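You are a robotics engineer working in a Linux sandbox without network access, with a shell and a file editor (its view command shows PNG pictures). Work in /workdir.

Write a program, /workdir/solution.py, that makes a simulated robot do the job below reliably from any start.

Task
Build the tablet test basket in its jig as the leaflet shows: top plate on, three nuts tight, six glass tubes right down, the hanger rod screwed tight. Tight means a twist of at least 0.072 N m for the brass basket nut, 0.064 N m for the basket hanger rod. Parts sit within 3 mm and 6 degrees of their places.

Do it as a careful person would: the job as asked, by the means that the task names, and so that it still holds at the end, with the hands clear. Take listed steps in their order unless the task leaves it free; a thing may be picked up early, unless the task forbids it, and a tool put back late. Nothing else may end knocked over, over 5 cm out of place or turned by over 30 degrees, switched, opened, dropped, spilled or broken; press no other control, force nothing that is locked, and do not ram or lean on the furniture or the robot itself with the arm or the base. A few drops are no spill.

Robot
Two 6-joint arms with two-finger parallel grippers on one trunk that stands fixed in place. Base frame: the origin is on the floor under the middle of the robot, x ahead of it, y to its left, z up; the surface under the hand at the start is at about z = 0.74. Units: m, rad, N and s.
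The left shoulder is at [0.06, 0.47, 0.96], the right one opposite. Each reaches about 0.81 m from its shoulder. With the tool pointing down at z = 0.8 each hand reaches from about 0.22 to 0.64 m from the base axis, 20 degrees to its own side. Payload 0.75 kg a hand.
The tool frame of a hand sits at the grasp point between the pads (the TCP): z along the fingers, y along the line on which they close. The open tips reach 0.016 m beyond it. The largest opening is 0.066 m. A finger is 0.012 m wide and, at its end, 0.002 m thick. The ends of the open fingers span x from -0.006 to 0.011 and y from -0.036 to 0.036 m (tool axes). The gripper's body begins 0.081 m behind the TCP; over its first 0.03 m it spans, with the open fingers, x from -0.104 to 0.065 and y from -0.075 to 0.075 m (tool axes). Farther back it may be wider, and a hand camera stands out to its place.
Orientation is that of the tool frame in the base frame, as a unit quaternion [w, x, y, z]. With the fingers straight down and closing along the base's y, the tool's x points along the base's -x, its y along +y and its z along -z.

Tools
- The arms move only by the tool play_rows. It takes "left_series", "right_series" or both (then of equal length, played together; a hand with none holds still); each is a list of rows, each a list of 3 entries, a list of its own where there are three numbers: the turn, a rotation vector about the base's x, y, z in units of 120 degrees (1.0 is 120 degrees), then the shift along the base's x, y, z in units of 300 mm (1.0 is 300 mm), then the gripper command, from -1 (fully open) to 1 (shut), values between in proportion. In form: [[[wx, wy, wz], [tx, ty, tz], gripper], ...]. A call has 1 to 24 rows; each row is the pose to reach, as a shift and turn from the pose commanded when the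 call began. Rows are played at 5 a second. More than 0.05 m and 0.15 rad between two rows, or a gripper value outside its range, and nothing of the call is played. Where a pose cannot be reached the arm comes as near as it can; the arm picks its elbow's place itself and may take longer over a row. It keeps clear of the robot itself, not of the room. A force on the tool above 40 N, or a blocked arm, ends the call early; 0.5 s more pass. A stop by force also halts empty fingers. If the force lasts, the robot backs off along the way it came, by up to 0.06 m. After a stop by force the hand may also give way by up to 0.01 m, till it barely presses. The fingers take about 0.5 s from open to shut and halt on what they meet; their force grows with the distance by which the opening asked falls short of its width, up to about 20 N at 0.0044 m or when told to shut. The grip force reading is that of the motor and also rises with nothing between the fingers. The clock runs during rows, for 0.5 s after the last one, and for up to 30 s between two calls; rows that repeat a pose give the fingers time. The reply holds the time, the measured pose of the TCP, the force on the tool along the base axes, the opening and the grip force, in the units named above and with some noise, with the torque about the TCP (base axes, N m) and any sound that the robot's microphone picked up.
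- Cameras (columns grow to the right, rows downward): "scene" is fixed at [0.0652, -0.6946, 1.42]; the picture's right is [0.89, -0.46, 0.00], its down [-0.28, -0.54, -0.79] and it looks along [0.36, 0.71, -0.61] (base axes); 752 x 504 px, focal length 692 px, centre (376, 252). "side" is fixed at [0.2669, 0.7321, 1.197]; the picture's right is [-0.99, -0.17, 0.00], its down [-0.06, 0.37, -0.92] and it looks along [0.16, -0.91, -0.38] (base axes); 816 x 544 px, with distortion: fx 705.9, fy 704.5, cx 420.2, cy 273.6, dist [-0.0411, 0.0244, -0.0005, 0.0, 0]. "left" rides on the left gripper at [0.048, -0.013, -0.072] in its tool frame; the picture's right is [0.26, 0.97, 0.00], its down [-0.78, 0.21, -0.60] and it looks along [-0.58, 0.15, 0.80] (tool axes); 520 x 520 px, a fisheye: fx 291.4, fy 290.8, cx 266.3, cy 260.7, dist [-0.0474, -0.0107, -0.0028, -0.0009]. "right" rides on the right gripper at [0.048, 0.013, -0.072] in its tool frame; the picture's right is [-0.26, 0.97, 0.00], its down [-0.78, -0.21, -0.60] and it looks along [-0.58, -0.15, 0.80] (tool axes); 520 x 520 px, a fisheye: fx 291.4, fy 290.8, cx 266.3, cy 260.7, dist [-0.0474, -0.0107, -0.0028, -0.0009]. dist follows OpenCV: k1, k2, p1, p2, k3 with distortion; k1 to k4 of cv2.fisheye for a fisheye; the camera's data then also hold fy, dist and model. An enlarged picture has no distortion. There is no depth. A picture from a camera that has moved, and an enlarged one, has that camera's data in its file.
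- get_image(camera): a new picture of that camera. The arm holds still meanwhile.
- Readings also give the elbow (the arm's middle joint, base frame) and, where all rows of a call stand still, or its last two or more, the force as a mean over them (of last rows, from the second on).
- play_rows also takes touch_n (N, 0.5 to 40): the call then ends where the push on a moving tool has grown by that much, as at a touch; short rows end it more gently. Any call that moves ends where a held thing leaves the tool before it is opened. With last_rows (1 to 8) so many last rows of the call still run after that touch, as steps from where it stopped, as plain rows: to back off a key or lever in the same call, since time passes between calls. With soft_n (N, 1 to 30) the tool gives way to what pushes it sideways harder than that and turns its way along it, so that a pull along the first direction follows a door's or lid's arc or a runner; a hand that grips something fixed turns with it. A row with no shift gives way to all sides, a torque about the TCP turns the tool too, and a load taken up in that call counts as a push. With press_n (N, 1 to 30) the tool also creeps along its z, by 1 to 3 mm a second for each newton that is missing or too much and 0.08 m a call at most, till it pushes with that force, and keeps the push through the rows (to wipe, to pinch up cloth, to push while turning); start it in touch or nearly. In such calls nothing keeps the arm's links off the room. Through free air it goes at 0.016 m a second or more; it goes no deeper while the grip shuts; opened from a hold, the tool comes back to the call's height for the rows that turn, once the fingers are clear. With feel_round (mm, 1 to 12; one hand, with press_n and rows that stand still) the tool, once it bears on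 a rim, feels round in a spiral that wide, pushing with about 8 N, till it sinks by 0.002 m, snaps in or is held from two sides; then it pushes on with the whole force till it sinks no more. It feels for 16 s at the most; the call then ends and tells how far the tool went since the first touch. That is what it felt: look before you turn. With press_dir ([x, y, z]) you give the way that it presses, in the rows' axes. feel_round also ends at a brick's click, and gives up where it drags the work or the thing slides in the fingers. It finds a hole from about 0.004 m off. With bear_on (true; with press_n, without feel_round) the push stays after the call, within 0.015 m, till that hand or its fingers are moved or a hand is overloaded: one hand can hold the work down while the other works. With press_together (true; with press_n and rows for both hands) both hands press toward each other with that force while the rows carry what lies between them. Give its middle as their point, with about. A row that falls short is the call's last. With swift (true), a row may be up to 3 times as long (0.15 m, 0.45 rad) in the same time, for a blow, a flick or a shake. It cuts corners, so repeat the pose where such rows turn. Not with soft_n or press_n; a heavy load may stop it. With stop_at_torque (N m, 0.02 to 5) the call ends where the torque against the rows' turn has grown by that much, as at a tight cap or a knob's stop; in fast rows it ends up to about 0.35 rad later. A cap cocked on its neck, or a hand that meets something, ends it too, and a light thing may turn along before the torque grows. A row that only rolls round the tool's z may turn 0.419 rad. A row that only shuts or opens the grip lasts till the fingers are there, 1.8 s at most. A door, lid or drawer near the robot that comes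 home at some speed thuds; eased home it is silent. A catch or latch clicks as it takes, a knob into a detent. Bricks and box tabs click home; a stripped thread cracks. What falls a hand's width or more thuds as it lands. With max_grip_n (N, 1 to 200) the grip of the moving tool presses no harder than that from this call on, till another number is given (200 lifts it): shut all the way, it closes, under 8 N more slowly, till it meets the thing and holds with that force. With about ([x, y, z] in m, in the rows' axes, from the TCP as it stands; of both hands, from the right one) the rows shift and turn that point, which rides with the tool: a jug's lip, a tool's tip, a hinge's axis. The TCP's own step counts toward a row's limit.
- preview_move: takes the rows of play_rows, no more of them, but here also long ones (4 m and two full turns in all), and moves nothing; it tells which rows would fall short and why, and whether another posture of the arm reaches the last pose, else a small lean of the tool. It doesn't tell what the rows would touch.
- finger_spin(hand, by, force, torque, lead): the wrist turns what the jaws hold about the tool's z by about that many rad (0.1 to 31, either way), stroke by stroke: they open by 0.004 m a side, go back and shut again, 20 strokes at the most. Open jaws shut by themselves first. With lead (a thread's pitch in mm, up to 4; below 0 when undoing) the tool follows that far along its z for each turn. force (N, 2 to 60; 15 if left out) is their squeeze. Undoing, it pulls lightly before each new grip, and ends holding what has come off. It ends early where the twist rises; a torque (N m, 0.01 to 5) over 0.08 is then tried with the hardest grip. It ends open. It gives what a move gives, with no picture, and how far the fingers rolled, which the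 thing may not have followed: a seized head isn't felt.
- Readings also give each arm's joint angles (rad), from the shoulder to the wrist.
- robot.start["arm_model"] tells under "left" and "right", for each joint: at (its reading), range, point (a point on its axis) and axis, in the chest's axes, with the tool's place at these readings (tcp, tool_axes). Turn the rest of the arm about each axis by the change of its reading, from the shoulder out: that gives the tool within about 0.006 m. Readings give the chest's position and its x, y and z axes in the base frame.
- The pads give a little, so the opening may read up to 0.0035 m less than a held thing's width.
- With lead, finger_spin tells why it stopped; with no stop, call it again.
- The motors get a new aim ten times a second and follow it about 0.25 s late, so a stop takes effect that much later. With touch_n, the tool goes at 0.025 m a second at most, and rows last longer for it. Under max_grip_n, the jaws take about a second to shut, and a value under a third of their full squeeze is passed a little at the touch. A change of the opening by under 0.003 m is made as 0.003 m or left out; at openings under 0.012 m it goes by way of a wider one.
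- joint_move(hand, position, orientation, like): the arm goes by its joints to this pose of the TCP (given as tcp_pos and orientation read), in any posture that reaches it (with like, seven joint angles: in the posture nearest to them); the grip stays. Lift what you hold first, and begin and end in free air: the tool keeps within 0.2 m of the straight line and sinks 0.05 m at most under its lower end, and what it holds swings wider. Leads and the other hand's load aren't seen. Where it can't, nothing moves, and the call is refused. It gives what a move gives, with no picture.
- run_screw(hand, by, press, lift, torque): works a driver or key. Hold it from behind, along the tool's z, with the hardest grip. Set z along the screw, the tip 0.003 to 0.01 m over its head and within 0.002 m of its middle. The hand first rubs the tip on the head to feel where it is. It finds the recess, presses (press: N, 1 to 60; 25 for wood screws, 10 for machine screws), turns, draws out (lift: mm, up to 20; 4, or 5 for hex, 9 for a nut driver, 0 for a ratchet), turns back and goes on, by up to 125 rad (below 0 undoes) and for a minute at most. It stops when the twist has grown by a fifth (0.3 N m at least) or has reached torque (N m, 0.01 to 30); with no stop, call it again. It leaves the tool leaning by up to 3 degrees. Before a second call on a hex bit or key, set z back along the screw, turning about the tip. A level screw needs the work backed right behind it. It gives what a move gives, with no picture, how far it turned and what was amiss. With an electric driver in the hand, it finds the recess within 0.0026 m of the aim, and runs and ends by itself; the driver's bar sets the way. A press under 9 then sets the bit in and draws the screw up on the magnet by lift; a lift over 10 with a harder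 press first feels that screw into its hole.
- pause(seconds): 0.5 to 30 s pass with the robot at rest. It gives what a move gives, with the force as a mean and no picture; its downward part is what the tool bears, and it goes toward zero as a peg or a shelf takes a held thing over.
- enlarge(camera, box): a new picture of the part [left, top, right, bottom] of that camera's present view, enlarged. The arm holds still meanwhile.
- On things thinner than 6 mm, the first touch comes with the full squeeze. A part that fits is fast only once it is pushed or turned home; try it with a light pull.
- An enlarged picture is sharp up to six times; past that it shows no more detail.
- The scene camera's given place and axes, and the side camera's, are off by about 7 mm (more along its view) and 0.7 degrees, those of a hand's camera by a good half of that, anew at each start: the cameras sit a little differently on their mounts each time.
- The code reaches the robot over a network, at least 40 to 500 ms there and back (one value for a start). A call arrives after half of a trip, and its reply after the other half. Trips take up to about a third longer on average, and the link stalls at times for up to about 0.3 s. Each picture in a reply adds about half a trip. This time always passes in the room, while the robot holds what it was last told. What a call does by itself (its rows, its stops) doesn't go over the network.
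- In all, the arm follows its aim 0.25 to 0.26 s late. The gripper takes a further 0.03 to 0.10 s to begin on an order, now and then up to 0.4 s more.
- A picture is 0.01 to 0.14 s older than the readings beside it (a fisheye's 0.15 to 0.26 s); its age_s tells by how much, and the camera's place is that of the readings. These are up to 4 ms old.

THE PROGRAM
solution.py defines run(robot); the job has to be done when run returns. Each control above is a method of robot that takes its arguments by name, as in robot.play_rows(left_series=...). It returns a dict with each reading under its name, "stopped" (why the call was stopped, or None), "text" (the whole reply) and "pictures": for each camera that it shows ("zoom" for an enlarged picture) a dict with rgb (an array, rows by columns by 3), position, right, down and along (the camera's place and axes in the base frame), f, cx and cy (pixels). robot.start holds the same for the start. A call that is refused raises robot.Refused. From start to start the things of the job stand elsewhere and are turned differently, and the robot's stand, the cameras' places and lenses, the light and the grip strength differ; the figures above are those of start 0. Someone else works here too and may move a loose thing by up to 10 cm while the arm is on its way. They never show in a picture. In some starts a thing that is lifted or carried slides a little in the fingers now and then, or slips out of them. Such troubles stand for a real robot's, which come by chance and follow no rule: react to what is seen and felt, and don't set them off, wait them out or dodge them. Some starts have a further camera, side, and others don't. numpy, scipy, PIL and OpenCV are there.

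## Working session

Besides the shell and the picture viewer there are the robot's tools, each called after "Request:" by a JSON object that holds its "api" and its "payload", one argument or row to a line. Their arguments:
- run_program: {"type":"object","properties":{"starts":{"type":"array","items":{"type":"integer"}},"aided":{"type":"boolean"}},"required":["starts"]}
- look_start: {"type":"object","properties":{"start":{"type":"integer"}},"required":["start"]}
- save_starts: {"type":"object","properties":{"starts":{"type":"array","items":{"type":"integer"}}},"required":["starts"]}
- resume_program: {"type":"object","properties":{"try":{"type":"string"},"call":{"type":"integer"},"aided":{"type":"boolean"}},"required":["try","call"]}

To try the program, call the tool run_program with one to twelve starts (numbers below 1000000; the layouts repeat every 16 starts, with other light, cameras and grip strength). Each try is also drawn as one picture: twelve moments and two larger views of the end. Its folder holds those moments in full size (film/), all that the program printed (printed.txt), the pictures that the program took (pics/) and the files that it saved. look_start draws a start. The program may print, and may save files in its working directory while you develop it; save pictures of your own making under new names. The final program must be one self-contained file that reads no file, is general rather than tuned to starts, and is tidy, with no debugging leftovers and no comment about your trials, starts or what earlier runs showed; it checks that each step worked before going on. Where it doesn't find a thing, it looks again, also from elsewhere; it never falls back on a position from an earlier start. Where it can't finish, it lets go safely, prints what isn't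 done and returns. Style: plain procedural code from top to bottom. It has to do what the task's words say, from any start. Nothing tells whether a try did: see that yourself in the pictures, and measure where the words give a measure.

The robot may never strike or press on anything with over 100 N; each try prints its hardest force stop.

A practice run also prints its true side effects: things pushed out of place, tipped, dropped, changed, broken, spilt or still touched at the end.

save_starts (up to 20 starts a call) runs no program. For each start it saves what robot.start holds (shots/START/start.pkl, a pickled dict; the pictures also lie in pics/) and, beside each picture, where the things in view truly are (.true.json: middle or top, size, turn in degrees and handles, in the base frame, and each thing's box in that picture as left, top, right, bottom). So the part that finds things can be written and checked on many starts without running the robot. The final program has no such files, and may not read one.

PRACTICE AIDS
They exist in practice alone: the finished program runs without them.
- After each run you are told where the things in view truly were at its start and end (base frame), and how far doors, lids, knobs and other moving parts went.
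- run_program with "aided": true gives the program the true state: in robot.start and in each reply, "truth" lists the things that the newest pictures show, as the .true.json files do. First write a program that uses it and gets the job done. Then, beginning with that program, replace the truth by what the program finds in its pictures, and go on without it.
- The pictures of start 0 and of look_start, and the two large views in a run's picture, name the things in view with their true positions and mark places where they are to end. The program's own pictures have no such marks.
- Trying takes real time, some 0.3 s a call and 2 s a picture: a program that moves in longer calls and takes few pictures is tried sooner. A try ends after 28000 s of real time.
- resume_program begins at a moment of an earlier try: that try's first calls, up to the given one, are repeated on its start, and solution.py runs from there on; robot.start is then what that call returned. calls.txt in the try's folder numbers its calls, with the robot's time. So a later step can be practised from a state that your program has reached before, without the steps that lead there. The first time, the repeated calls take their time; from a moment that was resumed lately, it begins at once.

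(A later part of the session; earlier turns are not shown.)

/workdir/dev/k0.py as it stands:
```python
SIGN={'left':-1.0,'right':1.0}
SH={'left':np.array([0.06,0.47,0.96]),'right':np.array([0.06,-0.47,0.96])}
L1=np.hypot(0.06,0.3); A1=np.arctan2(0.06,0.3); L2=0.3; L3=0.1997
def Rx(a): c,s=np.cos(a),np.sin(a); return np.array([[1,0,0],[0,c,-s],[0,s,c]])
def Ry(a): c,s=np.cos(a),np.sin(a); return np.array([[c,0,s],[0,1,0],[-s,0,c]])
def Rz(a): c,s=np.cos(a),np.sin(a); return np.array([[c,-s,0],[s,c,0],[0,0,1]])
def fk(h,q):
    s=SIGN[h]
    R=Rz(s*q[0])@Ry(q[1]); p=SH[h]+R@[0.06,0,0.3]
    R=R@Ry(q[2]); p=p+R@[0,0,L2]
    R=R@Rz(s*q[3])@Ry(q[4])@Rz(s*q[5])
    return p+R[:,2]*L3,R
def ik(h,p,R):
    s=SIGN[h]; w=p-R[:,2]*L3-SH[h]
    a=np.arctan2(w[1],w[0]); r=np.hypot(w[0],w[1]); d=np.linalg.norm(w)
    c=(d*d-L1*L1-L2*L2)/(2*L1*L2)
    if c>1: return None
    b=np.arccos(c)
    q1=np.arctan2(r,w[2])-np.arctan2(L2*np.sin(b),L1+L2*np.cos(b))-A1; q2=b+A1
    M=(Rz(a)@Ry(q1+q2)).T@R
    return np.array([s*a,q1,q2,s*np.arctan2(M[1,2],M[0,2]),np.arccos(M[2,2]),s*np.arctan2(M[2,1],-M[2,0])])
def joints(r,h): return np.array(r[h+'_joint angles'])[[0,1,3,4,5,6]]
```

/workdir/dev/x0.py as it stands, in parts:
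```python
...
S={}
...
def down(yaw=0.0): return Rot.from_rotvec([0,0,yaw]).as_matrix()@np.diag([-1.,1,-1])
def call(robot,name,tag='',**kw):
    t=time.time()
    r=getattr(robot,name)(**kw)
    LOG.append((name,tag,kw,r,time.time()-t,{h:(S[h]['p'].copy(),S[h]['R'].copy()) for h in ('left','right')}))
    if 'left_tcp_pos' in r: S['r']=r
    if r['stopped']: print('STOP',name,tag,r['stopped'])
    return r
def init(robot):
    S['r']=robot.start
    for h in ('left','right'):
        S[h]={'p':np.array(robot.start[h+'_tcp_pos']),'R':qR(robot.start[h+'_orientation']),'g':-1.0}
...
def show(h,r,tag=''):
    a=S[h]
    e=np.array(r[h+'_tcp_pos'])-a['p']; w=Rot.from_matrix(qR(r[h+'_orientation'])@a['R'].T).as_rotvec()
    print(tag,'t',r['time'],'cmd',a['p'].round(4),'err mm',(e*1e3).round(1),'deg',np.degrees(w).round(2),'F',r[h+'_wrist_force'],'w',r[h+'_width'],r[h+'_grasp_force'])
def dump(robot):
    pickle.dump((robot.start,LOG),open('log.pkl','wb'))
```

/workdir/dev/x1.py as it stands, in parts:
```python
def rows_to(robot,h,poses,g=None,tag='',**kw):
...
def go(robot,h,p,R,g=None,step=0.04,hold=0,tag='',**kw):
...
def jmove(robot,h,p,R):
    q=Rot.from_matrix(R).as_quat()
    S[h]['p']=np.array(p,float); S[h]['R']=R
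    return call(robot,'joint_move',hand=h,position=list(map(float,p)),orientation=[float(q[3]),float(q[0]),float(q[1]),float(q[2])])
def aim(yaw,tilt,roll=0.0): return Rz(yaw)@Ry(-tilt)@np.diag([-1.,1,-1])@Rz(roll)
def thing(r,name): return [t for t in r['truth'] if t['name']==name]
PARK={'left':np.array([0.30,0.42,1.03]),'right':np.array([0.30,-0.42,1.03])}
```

```bash
cd /workdir; cat dev/x0.py dev/k0.py dev/x1.py > solution.py; cat >> solution.py <<'E'
def box_at(c,P,half):
    d=np.array([c['right'],c['down'],c['along']])@(np.array(P)-c['position'])
    u=c['f']*d[0]/d[2]+c['cx']; v=c['f']*d[1]/d[2]+c['cy']; r=half*c['f']/d[2]; H,W=c['rgb'].shape[:2]
    return [int(max(u-r,0)),int(max(v-r,0)),int(min(u+r,W)),int(min(v+r,H))]
def run(robot):
    init(robot)
    F=np.array(thing(robot.start,'basket frame')[0]['centre'])
    for h in ('left','right'):
        r=jmove(robot,h,PARK[h],down())
    for cam in('scene','side'):
        call(robot,'enlarge','jig',camera=cam,box=box_at(robot.start['pictures'][cam],F,0.09))
    h='left' if F[1]>0 else 'right'
    v=F-SH[h]; az=np.arctan2(v[1],v[0])
    go(robot,h,F+[0,0,0.15],aim(az,0.0))
    for roll in(-2.0,-1.2,-0.4,0.4,1.2,2.0):
        go(robot,h,F+[0,0,0.15],aim(az,0.0,roll),hold=2)
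        call(robot,'enlarge','roll',camera=h,box=[140,10,400,270])
    p=np.array([0.36,F[1]+0.1*np.sign(F[1]),0.90])
    for yaw in(0,-1.57*np.sign(F[1])):
        go(robot,h,p,aim(yaw,0.0),hold=2)
        for cam in('scene','side'):
            call(robot,'enlarge','hand',camera=cam,box=box_at(robot.start['pictures'][cam],p+[0,0,0.08],0.14))
            call(robot,'enlarge','tips',camera=cam,box=box_at(robot.start['pictures'][cam],p+[0,0,0.0],0.055))
    go(robot,h,[0.30,F[1]+0.15*np.sign(F[1]),0.87],aim(0,0),hold=2)
    for g in(-1,-0.5,0,0.3,0.55):
        r=rows_to(robot,h,[(S[h]['p'],S[h]['R'])]*4,g=g); show(h,r)
        call(robot,'get_image','finger',camera=h)
        call(robot,'enlarge','finger',camera=h,box=[130,110,400,380])
    dump(robot)
E
```

```text
(no output)
```

Request:
{"api": "run_program", "payload": {
  "starts": [1,7,11,4],
  "aided": true
}}

```text
start 1: the program ran to its end; ended at 47 s after 44 calls; force stops 0; side effects: none; picture: runs/007_start1/film.png
truly, at the start (base frame, m): basket top plate middle [0.34, 0.335, 0.752], turned -119.0 degrees; glass basket tube middle [0.389, 0.038, 0.761], turned 162.0 degrees; glass basket tube middle [0.379, -0.08, 0.787], turned -104.0 degrees; glass basket tube middle [0.288, -0.067, 0.779], turned 163.0 degrees; glass basket tube middle [0.345, 0.108, 0.779], turned -164.0 degrees; glass basket tube middle [0.421, -0.081, 0.787], turned -32.0 degrees; glass basket tube middle [0.425, -0.145, 0.787], turned -104.0 degrees; brass basket nut middle [0.369, 0.505, 0.746], turned 93.0 degrees; brass basket nut middle [0.43, 0.333, 0.746], turned 9.0 degrees; brass basket nut middle [0.448, 0.298, 0.746], turned 77.0 degrees; basket hanger rod middle [0.571, 0.336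, 0.79], turned 124.0 degrees; tube draining board middle [0.408, -0.087, 0.751], turned -104.0 degrees; basket frame middle [0.442, 0.13, 0.788], turned -90.0 degrees; basket leaflet middle [0.698, 0.03, 0.873], turned -97.0 degrees; hanger stand middle [0.571, 0.336, 0.753], turned -56.0 degrees; red hose plug middle [0.368, 0.605, 0.747], turned 180.0 degrees
truly, at the end (base frame, m): basket top plate middle [0.34, 0.335, 0.752], turned -119.0 degrees; glass basket tube middle [0.389, 0.038, 0.761], turned 162.0 degrees; glass basket tube middle [0.379, -0.08, 0.787], turned -104.0 degrees; glass basket tube middle [0.288, -0.067, 0.779], turned 163.0 degrees; glass basket tube middle [0.345, 0.108, 0.779], turned -164.0 degrees; glass basket tube middle [0.421, -0.081, 0.787], turned -32.0 degrees; glass basket tube middle [0.425, -0.145, 0.787], turned -104.0 degrees; brass basket nut middle [0.369, 0.505, 0.746], turned 93.0 degrees; brass basket nut middle [0.43, 0.333, 0.746], turned 9.0 degrees; brass basket nut middle [0.448, 0.298, 0.746], turned 77.0 degrees; basket hanger rod middle [0.571, 0.336, 0.79], turned 124.0 degrees; basket frame middle [0.442, 0.13, 0.788], turned -90.0 degrees; hanger stand middle [0.571, 0.336, 0.753], turned -56.0 degrees; yellow hose plug middle [0.254, 0.601, 0.747], turned 180.0 degrees; red hose plug middle [0.368, 0.605, 0.747], turned 180.0 degrees; blue hose plug middle [0.33, 0.623, 0.747], turned 180.0 degrees
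 t 39.3 cmd [0.3  0.28 0.87] err mm [-2.7  1.5 -8.6] deg [ 1.15  1.37 -0.23] F [3.0, -2.3, -1.8] w 0.0659 0.0
 t 41.0 cmd [0.3  0.28 0.87] err mm [-2.4  1.9 -8.6] deg [ 1.03  1.49 -0.23] F [2.3, -2.9, -0.4] w 0.05 0.1
 t 42.8 cmd [0.3  0.28 0.87] err mm [-2.3  1.9 -8.5] deg [ 1.03  1.26 -0.23] F [4.3, -2.7, -0.9] w 0.0331 0.2
 t 44.8 cmd [0.3  0.28 0.87] err mm [-2.3  1.9 -8.4] deg [ 1.03  1.15 -0.23] F [1.4, -0.5, -0.9] w 0.023 0.0
 t 46.4 cmd [0.3  0.28 0.87] err mm [-2.3  1.9 -8.2] deg [ 1.03  1.15 -0.11] F [0.3, -0.2, -2.0] w 0.0151 0.1

start 7: the program ran to its end; ended at 67 s after 43 calls; force stops 0; side effects: none; picture: runs/007_start7/film.png
truly, at the start (base frame, m): basket top plate middle [0.363, 0.112, 0.752], turned 109.0 degrees; glass basket tube middle [0.322, -0.201, 0.787], turned 144.0 degrees; glass basket tube middle [0.307, -0.261, 0.787], turned -64.0 degrees; glass basket tube middle [0.362, -0.391, 0.779], turned 68.0 degrees; glass basket tube middle [0.535, -0.16, 0.779], turned 20.0 degrees; glass basket tube middle [0.361, -0.234, 0.787], turned -64.0 degrees; glass basket tube middle [0.384, -0.281, 0.787], turned -64.0 degrees; brass basket nut middle [0.485, 0.27, 0.746], turned 73.0 degrees; brass basket nut middle [0.495, 0.197, 0.746], turned -80.0 degrees; brass basket nut middle [0.479, 0.068, 0.746], turned 105.0 degrees; basket hanger rod middle [0.565, -0.021, 0.79], turned 96.0 degrees; basket frame middle [0.442, -0.07, 0.788], turned -90.0 degrees; hanger stand middle [0.565, -0.021, 0.753], turned -84.0 degrees; red hose plug middle [0.368, 0.405, 0.747], turned 180.0 degrees; blue hose plug middle [0.33, 0.423, 0.747], turned 180.0 degrees; basket leaflet middle [0.71, 0.015, 0.873], turned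 -90.0 degrees
truly, at the end (base frame, m): basket top plate middle [0.363, 0.112, 0.752], turned 109.0 degrees; glass basket tube middle [0.322, -0.201, 0.787], turned 144.0 degrees; glass basket tube middle [0.307, -0.261, 0.787], turned -64.0 degrees; glass basket tube middle [0.362, -0.391, 0.779], turned 68.0 degrees; glass basket tube middle [0.535, -0.16, 0.779], turned 20.0 degrees; glass basket tube middle [0.361, -0.234, 0.787], turned -64.0 degrees; glass basket tube middle [0.384, -0.281, 0.787], turned -64.0 degrees; brass basket nut middle [0.485, 0.27, 0.746], turned 73.0 degrees; brass basket nut middle [0.495, 0.197, 0.746], turned -80.0 degrees; brass basket nut middle [0.479, 0.068, 0.746], turned 105.0 degrees; basket hanger rod middle [0.565, -0.021, 0.79], turned 96.0 degrees; tube draining board middle [0.334, -0.248, 0.751], turned -64.0 degrees; basket frame middle [0.442, -0.07, 0.788], turned -90.0 degrees; white hose plug middle [0.292, 0.427, 0.747], turned 180.0 degrees; blue hose plug middle [0.33, 0.423, 0.747], turned 180.0 degrees; yellow hose plug middle [0.254, 0.401, 0.747], turned 180.0 degrees
 t 51.6 cmd [ 0.3  -0.22  0.87] err mm [ -1.4  -3.  -12. ] deg [-1.72  1.37  0.23] F [3.1, 2.5, -1.4] w 0.066 0.1
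 t 55.0 cmd [ 0.3  -0.22  0.87] err mm [ -2.3  -2.4 -12. ] deg [-1.49  1.49  0.23] F [2.5, 3.0, -1.7] w 0.0499 0.0
 t 58.4 cmd [ 0.3  -0.22  0.87] err mm [ -2.2  -2.9 -11.8] deg [-1.6   1.37  0.23] F [1.4, 2.5, -1.1] w 0.0329 0.1
 t 62.1 cmd [ 0.3  -0.22  0.87] err mm [ -2.1  -2.9 -11.4] deg [-1.6   1.26 -0.11] F [2.0, 1.6, -1.9] w 0.023 0.1
 t 65.7 cmd [ 0.3  -0.22  0.87] err mm [ -1.9  -3.  -11.1] deg [-1.37  1.37 -0.23] F [2.1, 3.1, -1.6] w 0.015 0.0

start 11: the program ran to its end; ended at 63 s after 44 calls; force stops 0; side effects: none; picture: runs/007_start11/film.png
truly, at the start (base frame, m): basket top plate middle [0.313, 0.225, 0.752], turned 169.0 degrees; glass basket tube middle [0.321, 0.053, 0.779], turned -139.0 degrees; glass basket tube middle [0.387, 0.004, 0.779], turned -88.0 degrees; glass basket tube middle [0.308, -0.075, 0.779], turned 16.0 degrees; glass basket tube middle [0.491, 0.039, 0.779], turned 111.0 degrees; glass basket tube middle [0.45, -0.119, 0.787], turned -86.0 degrees; glass basket tube middle [0.453, -0.171, 0.787], turned -86.0 degrees; brass basket nut middle [0.422, 0.363, 0.746], turned 6.0 degrees; brass basket nut middle [0.484, 0.299, 0.746], turned -87.0 degrees; brass basket nut middle [0.548, 0.255, 0.746], turned -167.0 degrees; basket hanger rod middle [0.55, 0.33, 0.79], turned 113.0 degrees; tube draining board middle [0.42, -0.121, 0.751], turned -86.0 degrees; basket frame middle [0.442, 0.13, 0.788], turned -90.0 degrees; hanger stand middle [0.55, 0.33, 0.753], turned -67.0 degrees; basket leaflet middle [0.686, 0.05, 0.873], turned -93.0 degrees; red hose plug middle [0.368, 0.605, 0.747], turned 180.0 degrees
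truly, at the end (base frame, m): basket top plate middle [0.313, 0.225, 0.752], turned 169.0 degrees; glass basket tube middle [0.321, 0.053, 0.779], turned -139.0 degrees; glass basket tube middle [0.387, 0.004, 0.779], turned -88.0 degrees; glass basket tube middle [0.308, -0.075, 0.779], turned 16.0 degrees; glass basket tube middle [0.491, 0.039, 0.779], turned 111.0 degrees; glass basket tube middle [0.45, -0.119, 0.787], turned -86.0 degrees; glass basket tube middle [0.453, -0.171, 0.787], turned -86.0 degrees; brass basket nut middle [0.422, 0.363, 0.746], turned 6.0 degrees; brass basket nut middle [0.484, 0.299, 0.746], turned -87.0 degrees; brass basket nut middle [0.548, 0.255, 0.746], turned -167.0 degrees; basket hanger rod middle [0.55, 0.33, 0.79], turned 113.0 degrees; basket frame middle [0.442, 0.13, 0.788], turned -90.0 degrees; hanger stand middle [0.55, 0.33, 0.753], turned -67.0 degrees; yellow hose plug middle [0.254, 0.601, 0.747], turned 180.0 degrees; red hose plug middle [0.368, 0.605, 0.747], turned 180.0 degrees; blue hose plug middle [0.33, 0.623, 0.747], turned 180.0 degrees
 t 50.0 cmd [0.3  0.28 0.87] err mm [-2.4  1.5 -8.2] deg [ 1.37  1.37 -0.34] F [2.3, -2.6, -1.0] w 0.0659 0.1
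 t 53.0 cmd [0.3  0.28 0.87] err mm [-2.5  1.5 -8.8] deg [ 1.03  1.15 -0.11] F [1.4, -1.4, -2.9] w 0.0499 0.0
 t 55.9 cmd [0.3  0.28 0.87] err mm [-2.7  1.8 -8.7] deg [ 1.03  1.15 -0.11] F [2.0, -0.9, -1.2] w 0.033 0.2
 t 58.7 cmd [0.3  0.28 0.87] err mm [-2.7  1.8 -8.4] deg [ 1.03  1.15 -0.11] F [0.3, -0.9, -1.5] w 0.023 0.1
 t 61.7 cmd [0.3  0.28 0.87] err mm [-2.5  1.8 -8.1] deg [ 1.03  1.15 -0.11] F [0.9, -1.0, -1.8] w 0.015 0.2

start 4: the program ran to its end; ended at 48 s after 44 calls; force stops 0; side effects: none; picture: runs/007_start4/film.png
truly, at the start (base frame, m): basket top plate middle [0.363, 0.247, 0.752], turned -103.0 degrees; glass basket tube middle [0.269, 0.062, 0.779], turned -41.0 degrees; glass basket tube middle [0.332, -0.126, 0.787], turned -106.0 degrees; glass basket tube middle [0.297, -0.173, 0.787], turned 42.0 degrees; glass basket tube middle [0.491, -0.007, 0.779], turned -133.0 degrees; glass basket tube middle [0.467, -0.152, 0.752], turned 74.0 degrees; glass basket tube middle [0.376, -0.192, 0.787], turned -106.0 degrees; brass basket nut middle [0.479, 0.348, 0.746], turned 77.0 degrees; brass basket nut middle [0.571, 0.321, 0.746], turned -50.0 degrees; brass basket nut middle [0.494, 0.187, 0.746], turned -110.0 degrees; basket hanger rod middle [0.49, 0.241, 0.79], turned 88.0 degrees; tube draining board middle [0.361, -0.134, 0.751], turned -106.0 degrees; basket frame middle [0.442, 0.08, 0.788], turned -90.0 degrees; hanger stand middle [0.49, 0.241, 0.753], turned -92.0 degrees; basket leaflet middle [0.673, -0.023, 0.873], turned -97.0 degrees; red hose plug middle [0.368, 0.555, 0.747], turned 180.0 degrees
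truly, at the end (base frame, m): basket top plate middle [0.363, 0.247, 0.752], turned -103.0 degrees; glass basket tube middle [0.269, 0.062, 0.779], turned -41.0 degrees; glass basket tube middle [0.332, -0.126, 0.787], turned -106.0 degrees; glass basket tube middle [0.297, -0.173, 0.787], turned 42.0 degrees; glass basket tube middle [0.491, -0.007, 0.779], turned -133.0 degrees; glass basket tube middle [0.467, -0.152, 0.752], turned 74.0 degrees; glass basket tube middle [0.376, -0.192, 0.787], turned -106.0 degrees; brass basket nut middle [0.479, 0.348, 0.746], turned 77.0 degrees; brass basket nut middle [0.571, 0.321, 0.746], turned -50.0 degrees; brass basket nut middle [0.494, 0.187, 0.746], turned -110.0 degrees; basket hanger rod middle [0.49, 0.241, 0.79], turned 88.0 degrees; hanger stand middle [0.49, 0.241, 0.753], turned -92.0 degrees; basket frame middle [0.442, 0.08, 0.788], turned -90.0 degrees; yellow hose plug middle [0.254, 0.551, 0.747], turned 180.0 degrees; red hose plug middle [0.368, 0.555, 0.747], turned 180.0 degrees; blue hose plug middle [0.33, 0.573, 0.747], turned 180.0 degrees
 t 40.3 cmd [0.3  0.23 0.87] err mm [-1.8  2.4 -9. ] deg [ 1.26  1.15 -0.11] F [2.2, -1.9, -1.9] w 0.066 0.0
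 t 42.2 cmd [0.3  0.23 0.87] err mm [-2.2  2.3 -8.9] deg [ 1.15  1.26 -0.11] F [1.6, -2.3, -2.4] w 0.0501 0.0
 t 44.1 cmd [0.3  0.23 0.87] err mm [-2.   2.7 -8.7] deg [ 1.26  1.26 -0.11] F [0.4, -1.1, -2.0] w 0.033 0.0
 t 46.0 cmd [0.3  0.23 0.87] err mm [-1.8  2.3 -8.7] deg [ 1.15  1.15 -0.11] F [3.3, -3.1, -0.8] w 0.023 0.0
 t 47.9 cmd [0.3  0.23 0.87] err mm [-2.2  2.2 -8.6] deg [ 1.15  1.15 -0.11] F [1.5, -2.2, -1.7] w 0.015 0.0
```

```bash
cd /workdir; ls -la . dev runs; wc -l dev/*.py
```

```text
.:
total 36
drwxr-xr-x  7 agent agent 4096 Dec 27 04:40 .
drwxr-xr-x 22 root  root  4096 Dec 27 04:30 ..
drwxr-xr-x  2 agent agent 4096 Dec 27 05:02 dev
drwxr-xr-x  2 agent agent 4096 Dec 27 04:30 pics
drwxr-xr-x 13 agent agent 4096 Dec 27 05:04 runs
drwxr-xr-x 18 agent agent 4096 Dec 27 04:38 shots
-rw-r--r--  1 agent agent 5948 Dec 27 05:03 solution.py
drwxr-xr-x  3 agent agent 4096 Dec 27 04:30 start0

dev:
total 31828
drwxr-xr-x 2 agent agent    4096 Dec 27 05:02 .
drwxr-xr-x 7 agent agent    4096 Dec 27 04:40 ..
-rw-r--r-- 1 agent agent 1800227 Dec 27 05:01 a.png
-rw-r--r-- 1 agent agent 1991134 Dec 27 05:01 b.png
-rw-r--r-- 1 agent agent 1994957 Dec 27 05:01 c.png
-rw-r--r-- 1 agent agent     389 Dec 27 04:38 common.py
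-rw-r--r-- 1 agent agent 2089566 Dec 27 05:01 d.png
-rw-r--r-- 1 agent agent    2634 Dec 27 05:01 e1.py
-rw-r--r-- 1 agent agent    2209 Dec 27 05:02 e2.py
-rw-r--r-- 1 agent agent     835 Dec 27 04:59 g1.py
-rw-r--r-- 1 agent agent    2483 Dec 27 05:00 g2.py
-rw-r--r-- 1 agent agent    2894 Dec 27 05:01 g3.py
-rw-r--r-- 1 agent agent    1070 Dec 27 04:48 k0.py
-rw-r--r-- 1 agent agent 3148949 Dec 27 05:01 m.png
-rw-r--r-- 1 agent agent 3326431 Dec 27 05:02 m12.png
-rw-r--r-- 1 agent agent 1207454 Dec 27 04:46 m2.png
-rw-r--r-- 1 agent agent 3759974 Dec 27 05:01 m5.png
-rw-r--r-- 1 agent agent 3728758 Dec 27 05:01 m7.png
-rw-r--r-- 1 agent agent     728 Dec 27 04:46 mont.py
-rw-r--r-- 1 agent agent  386670 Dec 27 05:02 poses.pkl
-rw-r--r-- 1 agent agent 2147334 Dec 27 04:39 scenes0.png
-rw-r--r-- 1 agent agent 2205690 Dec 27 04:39 scenes1.png
-rw-r--r-- 1 agent agent 2305807 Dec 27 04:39 scenes2.png
-rw-r--r-- 1 agent agent 2407731 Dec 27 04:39 scenes3.png
-rw-r--r-- 1 agent agent    3436 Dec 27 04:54 t.py
-rw-r--r-- 1 agent agent    1932 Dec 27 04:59 v0.py
-rw-r--r-- 1 agent agent    3925 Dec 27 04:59 v1.py
-rw-r--r-- 1 agent agent    1793 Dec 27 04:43 x0.py
-rw-r--r-- 1 agent agent    1530 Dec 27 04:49 x1.py

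runs:
total 52
drwxr-xr-x 13 agent agent 4096 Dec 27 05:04 .
drwxr-xr-x  7 agent agent 4096 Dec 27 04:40 ..
drwxr-xr-x  4 agent agent 4096 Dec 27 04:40 002_start0
drwxr-xr-x  4 agent agent 4096 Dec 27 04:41 003_start0
drwxr-xr-x  4 agent agent 4096 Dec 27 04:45 004_start0
drwxr-xr-x  4 agent agent 4096 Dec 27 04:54 005_start12
drwxr-xr-x  4 agent agent 4096 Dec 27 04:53 005_start5
drwxr-xr-x  4 agent agent 4096 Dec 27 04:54 005_start7
drwxr-xr-x  4 agent agent 4096 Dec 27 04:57 006_start5
drwxr-xr-x  4 agent agent 4096 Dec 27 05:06 007_start1
drwxr-xr-x  4 agent agent 4096 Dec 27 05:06 007_start11
drwxr-xr-x  4 agent agent 4096 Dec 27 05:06 007_start4
drwxr-xr-x  4 agent agent 4096 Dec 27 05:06 007_start7
    9 dev/common.py
   41 dev/e1.py
   38 dev/e2.py
   13 dev/g1.py
   38 dev/g2.py
   42 dev/g3.py
   22 dev/k0.py
   13 dev/mont.py
   71 dev/t.py
   41 dev/v0.py
   68 dev/v1.py
   38 dev/x0.py
   28 dev/x1.py
  462 total
```

```bash
cd /workdir; cat dev/x0.py dev/k0.py dev/x1.py; echo ------; sed -n '/^def run/,$p' solution.py
```

```text
import numpy as np, pickle, time
from scipy.spatial.transform import Rotation as Rot
LOG=[]
S={}
def qR(q): return Rot.from_quat([q[1],q[2],q[3],q[0]]).as_matrix()
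def down(yaw=0.0): return Rot.from_rotvec([0,0,yaw]).as_matrix()@np.diag([-1.,1,-1])
def call(robot,name,tag='',**kw):
    t=time.time()
    r=getattr(robot,name)(**kw)
    LOG.append((name,tag,kw,r,time.time()-t,{h:(S[h]['p'].copy(),S[h]['R'].copy()) for h in ('left','right')}))
    if 'left_tcp_pos' in r: S['r']=r
    if r['stopped']: print('STOP',name,tag,r['stopped'])
    return r
def init(robot):
    S['r']=robot.start
    for h in ('left','right'):
        S[h]={'p':np.array(robot.start[h+'_tcp_pos']),'R':qR(robot.start[h+'_orientation']),'g':-1.0}
def goto(robot,h,p=None,R=None,g=None,step=0.03,hold=1,tag='',**kw):
    a=S[h]
    p=a['p'] if p is None else np.array(p,float); R=a['R'] if R is None else R
    if g is not None: a['g']=g
    dp=p-a['p']; w=Rot.from_matrix(R@a['R'].T).as_rotvec()
    n=int(max(1,np.ceil(np.linalg.norm(dp)/step),np.ceil(np.linalg.norm(w)/0.13)))
    k=0
    while k<n:
        m=min(n-k,22)
        rows=[[(w*(i+1)/n/np.radians(120)).tolist(),(dp*(i+1)/n/0.3).tolist(),a['g']] for i in range(m)]
        k+=m
        if k==n: rows+=[rows[-1]]*hold
        a['p']=a['p']+dp*m/n; a['R']=Rot.from_rotvec(w*m/n).as_matrix()@a['R']
        r=call(robot,'play_rows',tag,**{h+'_series':rows},**kw)
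    return r
def show(h,r,tag=''):
    a=S[h]
    e=np.array(r[h+'_tcp_pos'])-a['p']; w=Rot.from_matrix(qR(r[h+'_orientation'])@a['R'].T).as_rotvec()
    print(tag,'t',r['time'],'cmd',a['p'].round(4),'err mm',(e*1e3).round(1),'deg',np.degrees(w).round(2),'F',r[h+'_wrist_force'],'w',r[h+'_width'],r[h+'_grasp_force'])
def dump(robot):
    pickle.dump((robot.start,LOG),open('log.pkl','wb'))
SIGN={'left':-1.0,'right':1.0}
SH={'left':np.array([0.06,0.47,0.96]),'right':np.array([0.06,-0.47,0.96])}
L1=np.hypot(0.06,0.3); A1=np.arctan2(0.06,0.3); L2=0.3; L3=0.1997
def Rx(a): c,s=np.cos(a),np.sin(a); return np.array([[1,0,0],[0,c,-s],[0,s,c]])
def Ry(a): c,s=np.cos(a),np.sin(a); return np.array([[c,0,s],[0,1,0],[-s,0,c]])
def Rz(a): c,s=np.cos(a),np.sin(a); return np.array([[c,-s,0],[s,c,0],[0,0,1]])
def fk(h,q):
    s=SIGN[h]
    R=Rz(s*q[0])@Ry(q[1]); p=SH[h]+R@[0.06,0,0.3]
    R=R@Ry(q[2]); p=p+R@[0,0,L2]
    R=R@Rz(s*q[3])@Ry(q[4])@Rz(s*q[5])
    return p+R[:,2]*L3,R
def ik(h,p,R):
    s=SIGN[h]; w=p-R[:,2]*L3-SH[h]
    a=np.arctan2(w[1],w[0]); r=np.hypot(w[0],w[1]); d=np.linalg.norm(w)
    c=(d*d-L1*L1-L2*L2)/(2*L1*L2)
    if c>1: return None
    b=np.arccos(c)
    q1=np.arctan2(r,w[2])-np.arctan2(L2*np.sin(b),L1+L2*np.cos(b))-A1; q2=b+A1
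    M=(Rz(a)@Ry(q1+q2)).T@R
    return np.array([s*a,q1,q2,s*np.arctan2(M[1,2],M[0,2]),np.arccos(M[2,2]),s*np.arctan2(M[2,1],-M[2,0])])
def joints(r,h): return np.array(r[h+'_joint angles'])[[0,1,3,4,5,6]]
def rows_to(robot,h,poses,g=None,tag='',**kw):
    a=S[h]
    if g is not None: a['g']=g
    for k in range(0,len(poses),24):
        ch=poses[k:k+24]
        rows=[[(Rot.from_matrix(R@a['R'].T).as_rotvec()/np.radians(120)).tolist(),((p-a['p'])/0.3).tolist(),a['g']] for p,R in ch]
        a['p'],a['R']=ch[-1]
        r=call(robot,'play_rows',tag,**{h+'_series':rows},**kw)
        if 'out of reach' in r['text'] or 'short' in r['text']: print(r['text'])
    return r
def go(robot,h,p,R,g=None,step=0.04,hold=0,tag='',**kw):
    a=S[h]; p=np.array(p,float)
    w=Rot.from_matrix(R@a['R'].T).as_rotvec(); w0=a['p']-L3*a['R'][:,2]; w1=p-L3*R[:,2]
    n=int(max(1,np.ceil(np.linalg.norm(p-a['p'])/step),np.ceil(np.linalg.norm(w)/0.12)))
    poses=[]
    for i in range(1,n+1):
        Ri=Rot.from_rotvec(w*i/n).as_matrix()@a['R']
        poses.append((a['p']+(p-a['p'])*i/n,Ri))
        wr=poses[-1][0]-L3*Ri[:,2]-SH[h]; d=np.linalg.norm(wr)
        if d>0.602: poses[-1]=(poses[-1][0]-wr*(1-0.602/d),Ri)
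    return rows_to(robot,h,poses+[poses[-1]]*hold,g,tag,**kw)
def jmove(robot,h,p,R):
    q=Rot.from_matrix(R).as_quat()
    S[h]['p']=np.array(p,float); S[h]['R']=R
    return call(robot,'joint_move',hand=h,position=list(map(float,p)),orientation=[float(q[3]),float(q[0]),float(q[1]),float(q[2])])
def aim(yaw,tilt,roll=0.0): return Rz(yaw)@Ry(-tilt)@np.diag([-1.,1,-1])@Rz(roll)
def thing(r,name): return [t for t in r['truth'] if t['name']==name]
PARK={'left':np.array([0.30,0.42,1.03]),'right':np.array([0.30,-0.42,1.03])}
------
def run(robot):
    init(robot)
    F=np.array(thing(robot.start,'basket frame')[0]['centre'])
    for h in ('left','right'):
        r=jmove(robot,h,PARK[h],down())
    for cam in('scene','side'):
        call(robot,'enlarge','jig',camera=cam,box=box_at(robot.start['pictures'][cam],F,0.09))
    h='left' if F[1]>0 else 'right'
    v=F-SH[h]; az=np.arctan2(v[1],v[0])
    go(robot,h,F+[0,0,0.15],aim(az,0.0))
    for roll in(-2.0,-1.2,-0.4,0.4,1.2,2.0):
        go(robot,h,F+[0,0,0.15],aim(az,0.0,roll),hold=2)
        call(robot,'enlarge','roll',camera=h,box=[140,10,400,270])
    p=np.array([0.36,F[1]+0.1*np.sign(F[1]),0.90])
    for yaw in(0,-1.57*np.sign(F[1])):
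        go(robot,h,p,aim(yaw,0.0),hold=2)
        for cam in('scene','side'):
            call(robot,'enlarge','hand',camera=cam,box=box_at(robot.start['pictures'][cam],p+[0,0,0.08],0.14))
            call(robot,'enlarge','tips',camera=cam,box=box_at(robot.start['pictures'][cam],p+[0,0,0.0],0.055))
    go(robot,h,[0.30,F[1]+0.15*np.sign(F[1]),0.87],aim(0,0),hold=2)
    for g in(-1,-0.5,0,0.3,0.55):
        r=rows_to(robot,h,[(S[h]['p'],S[h]['R'])]*4,g=g); show(h,r)
        call(robot,'get_image','finger',camera=h)
        call(robot,'enlarge','finger',camera=h,box=[130,110,400,380])
    dump(robot)
```

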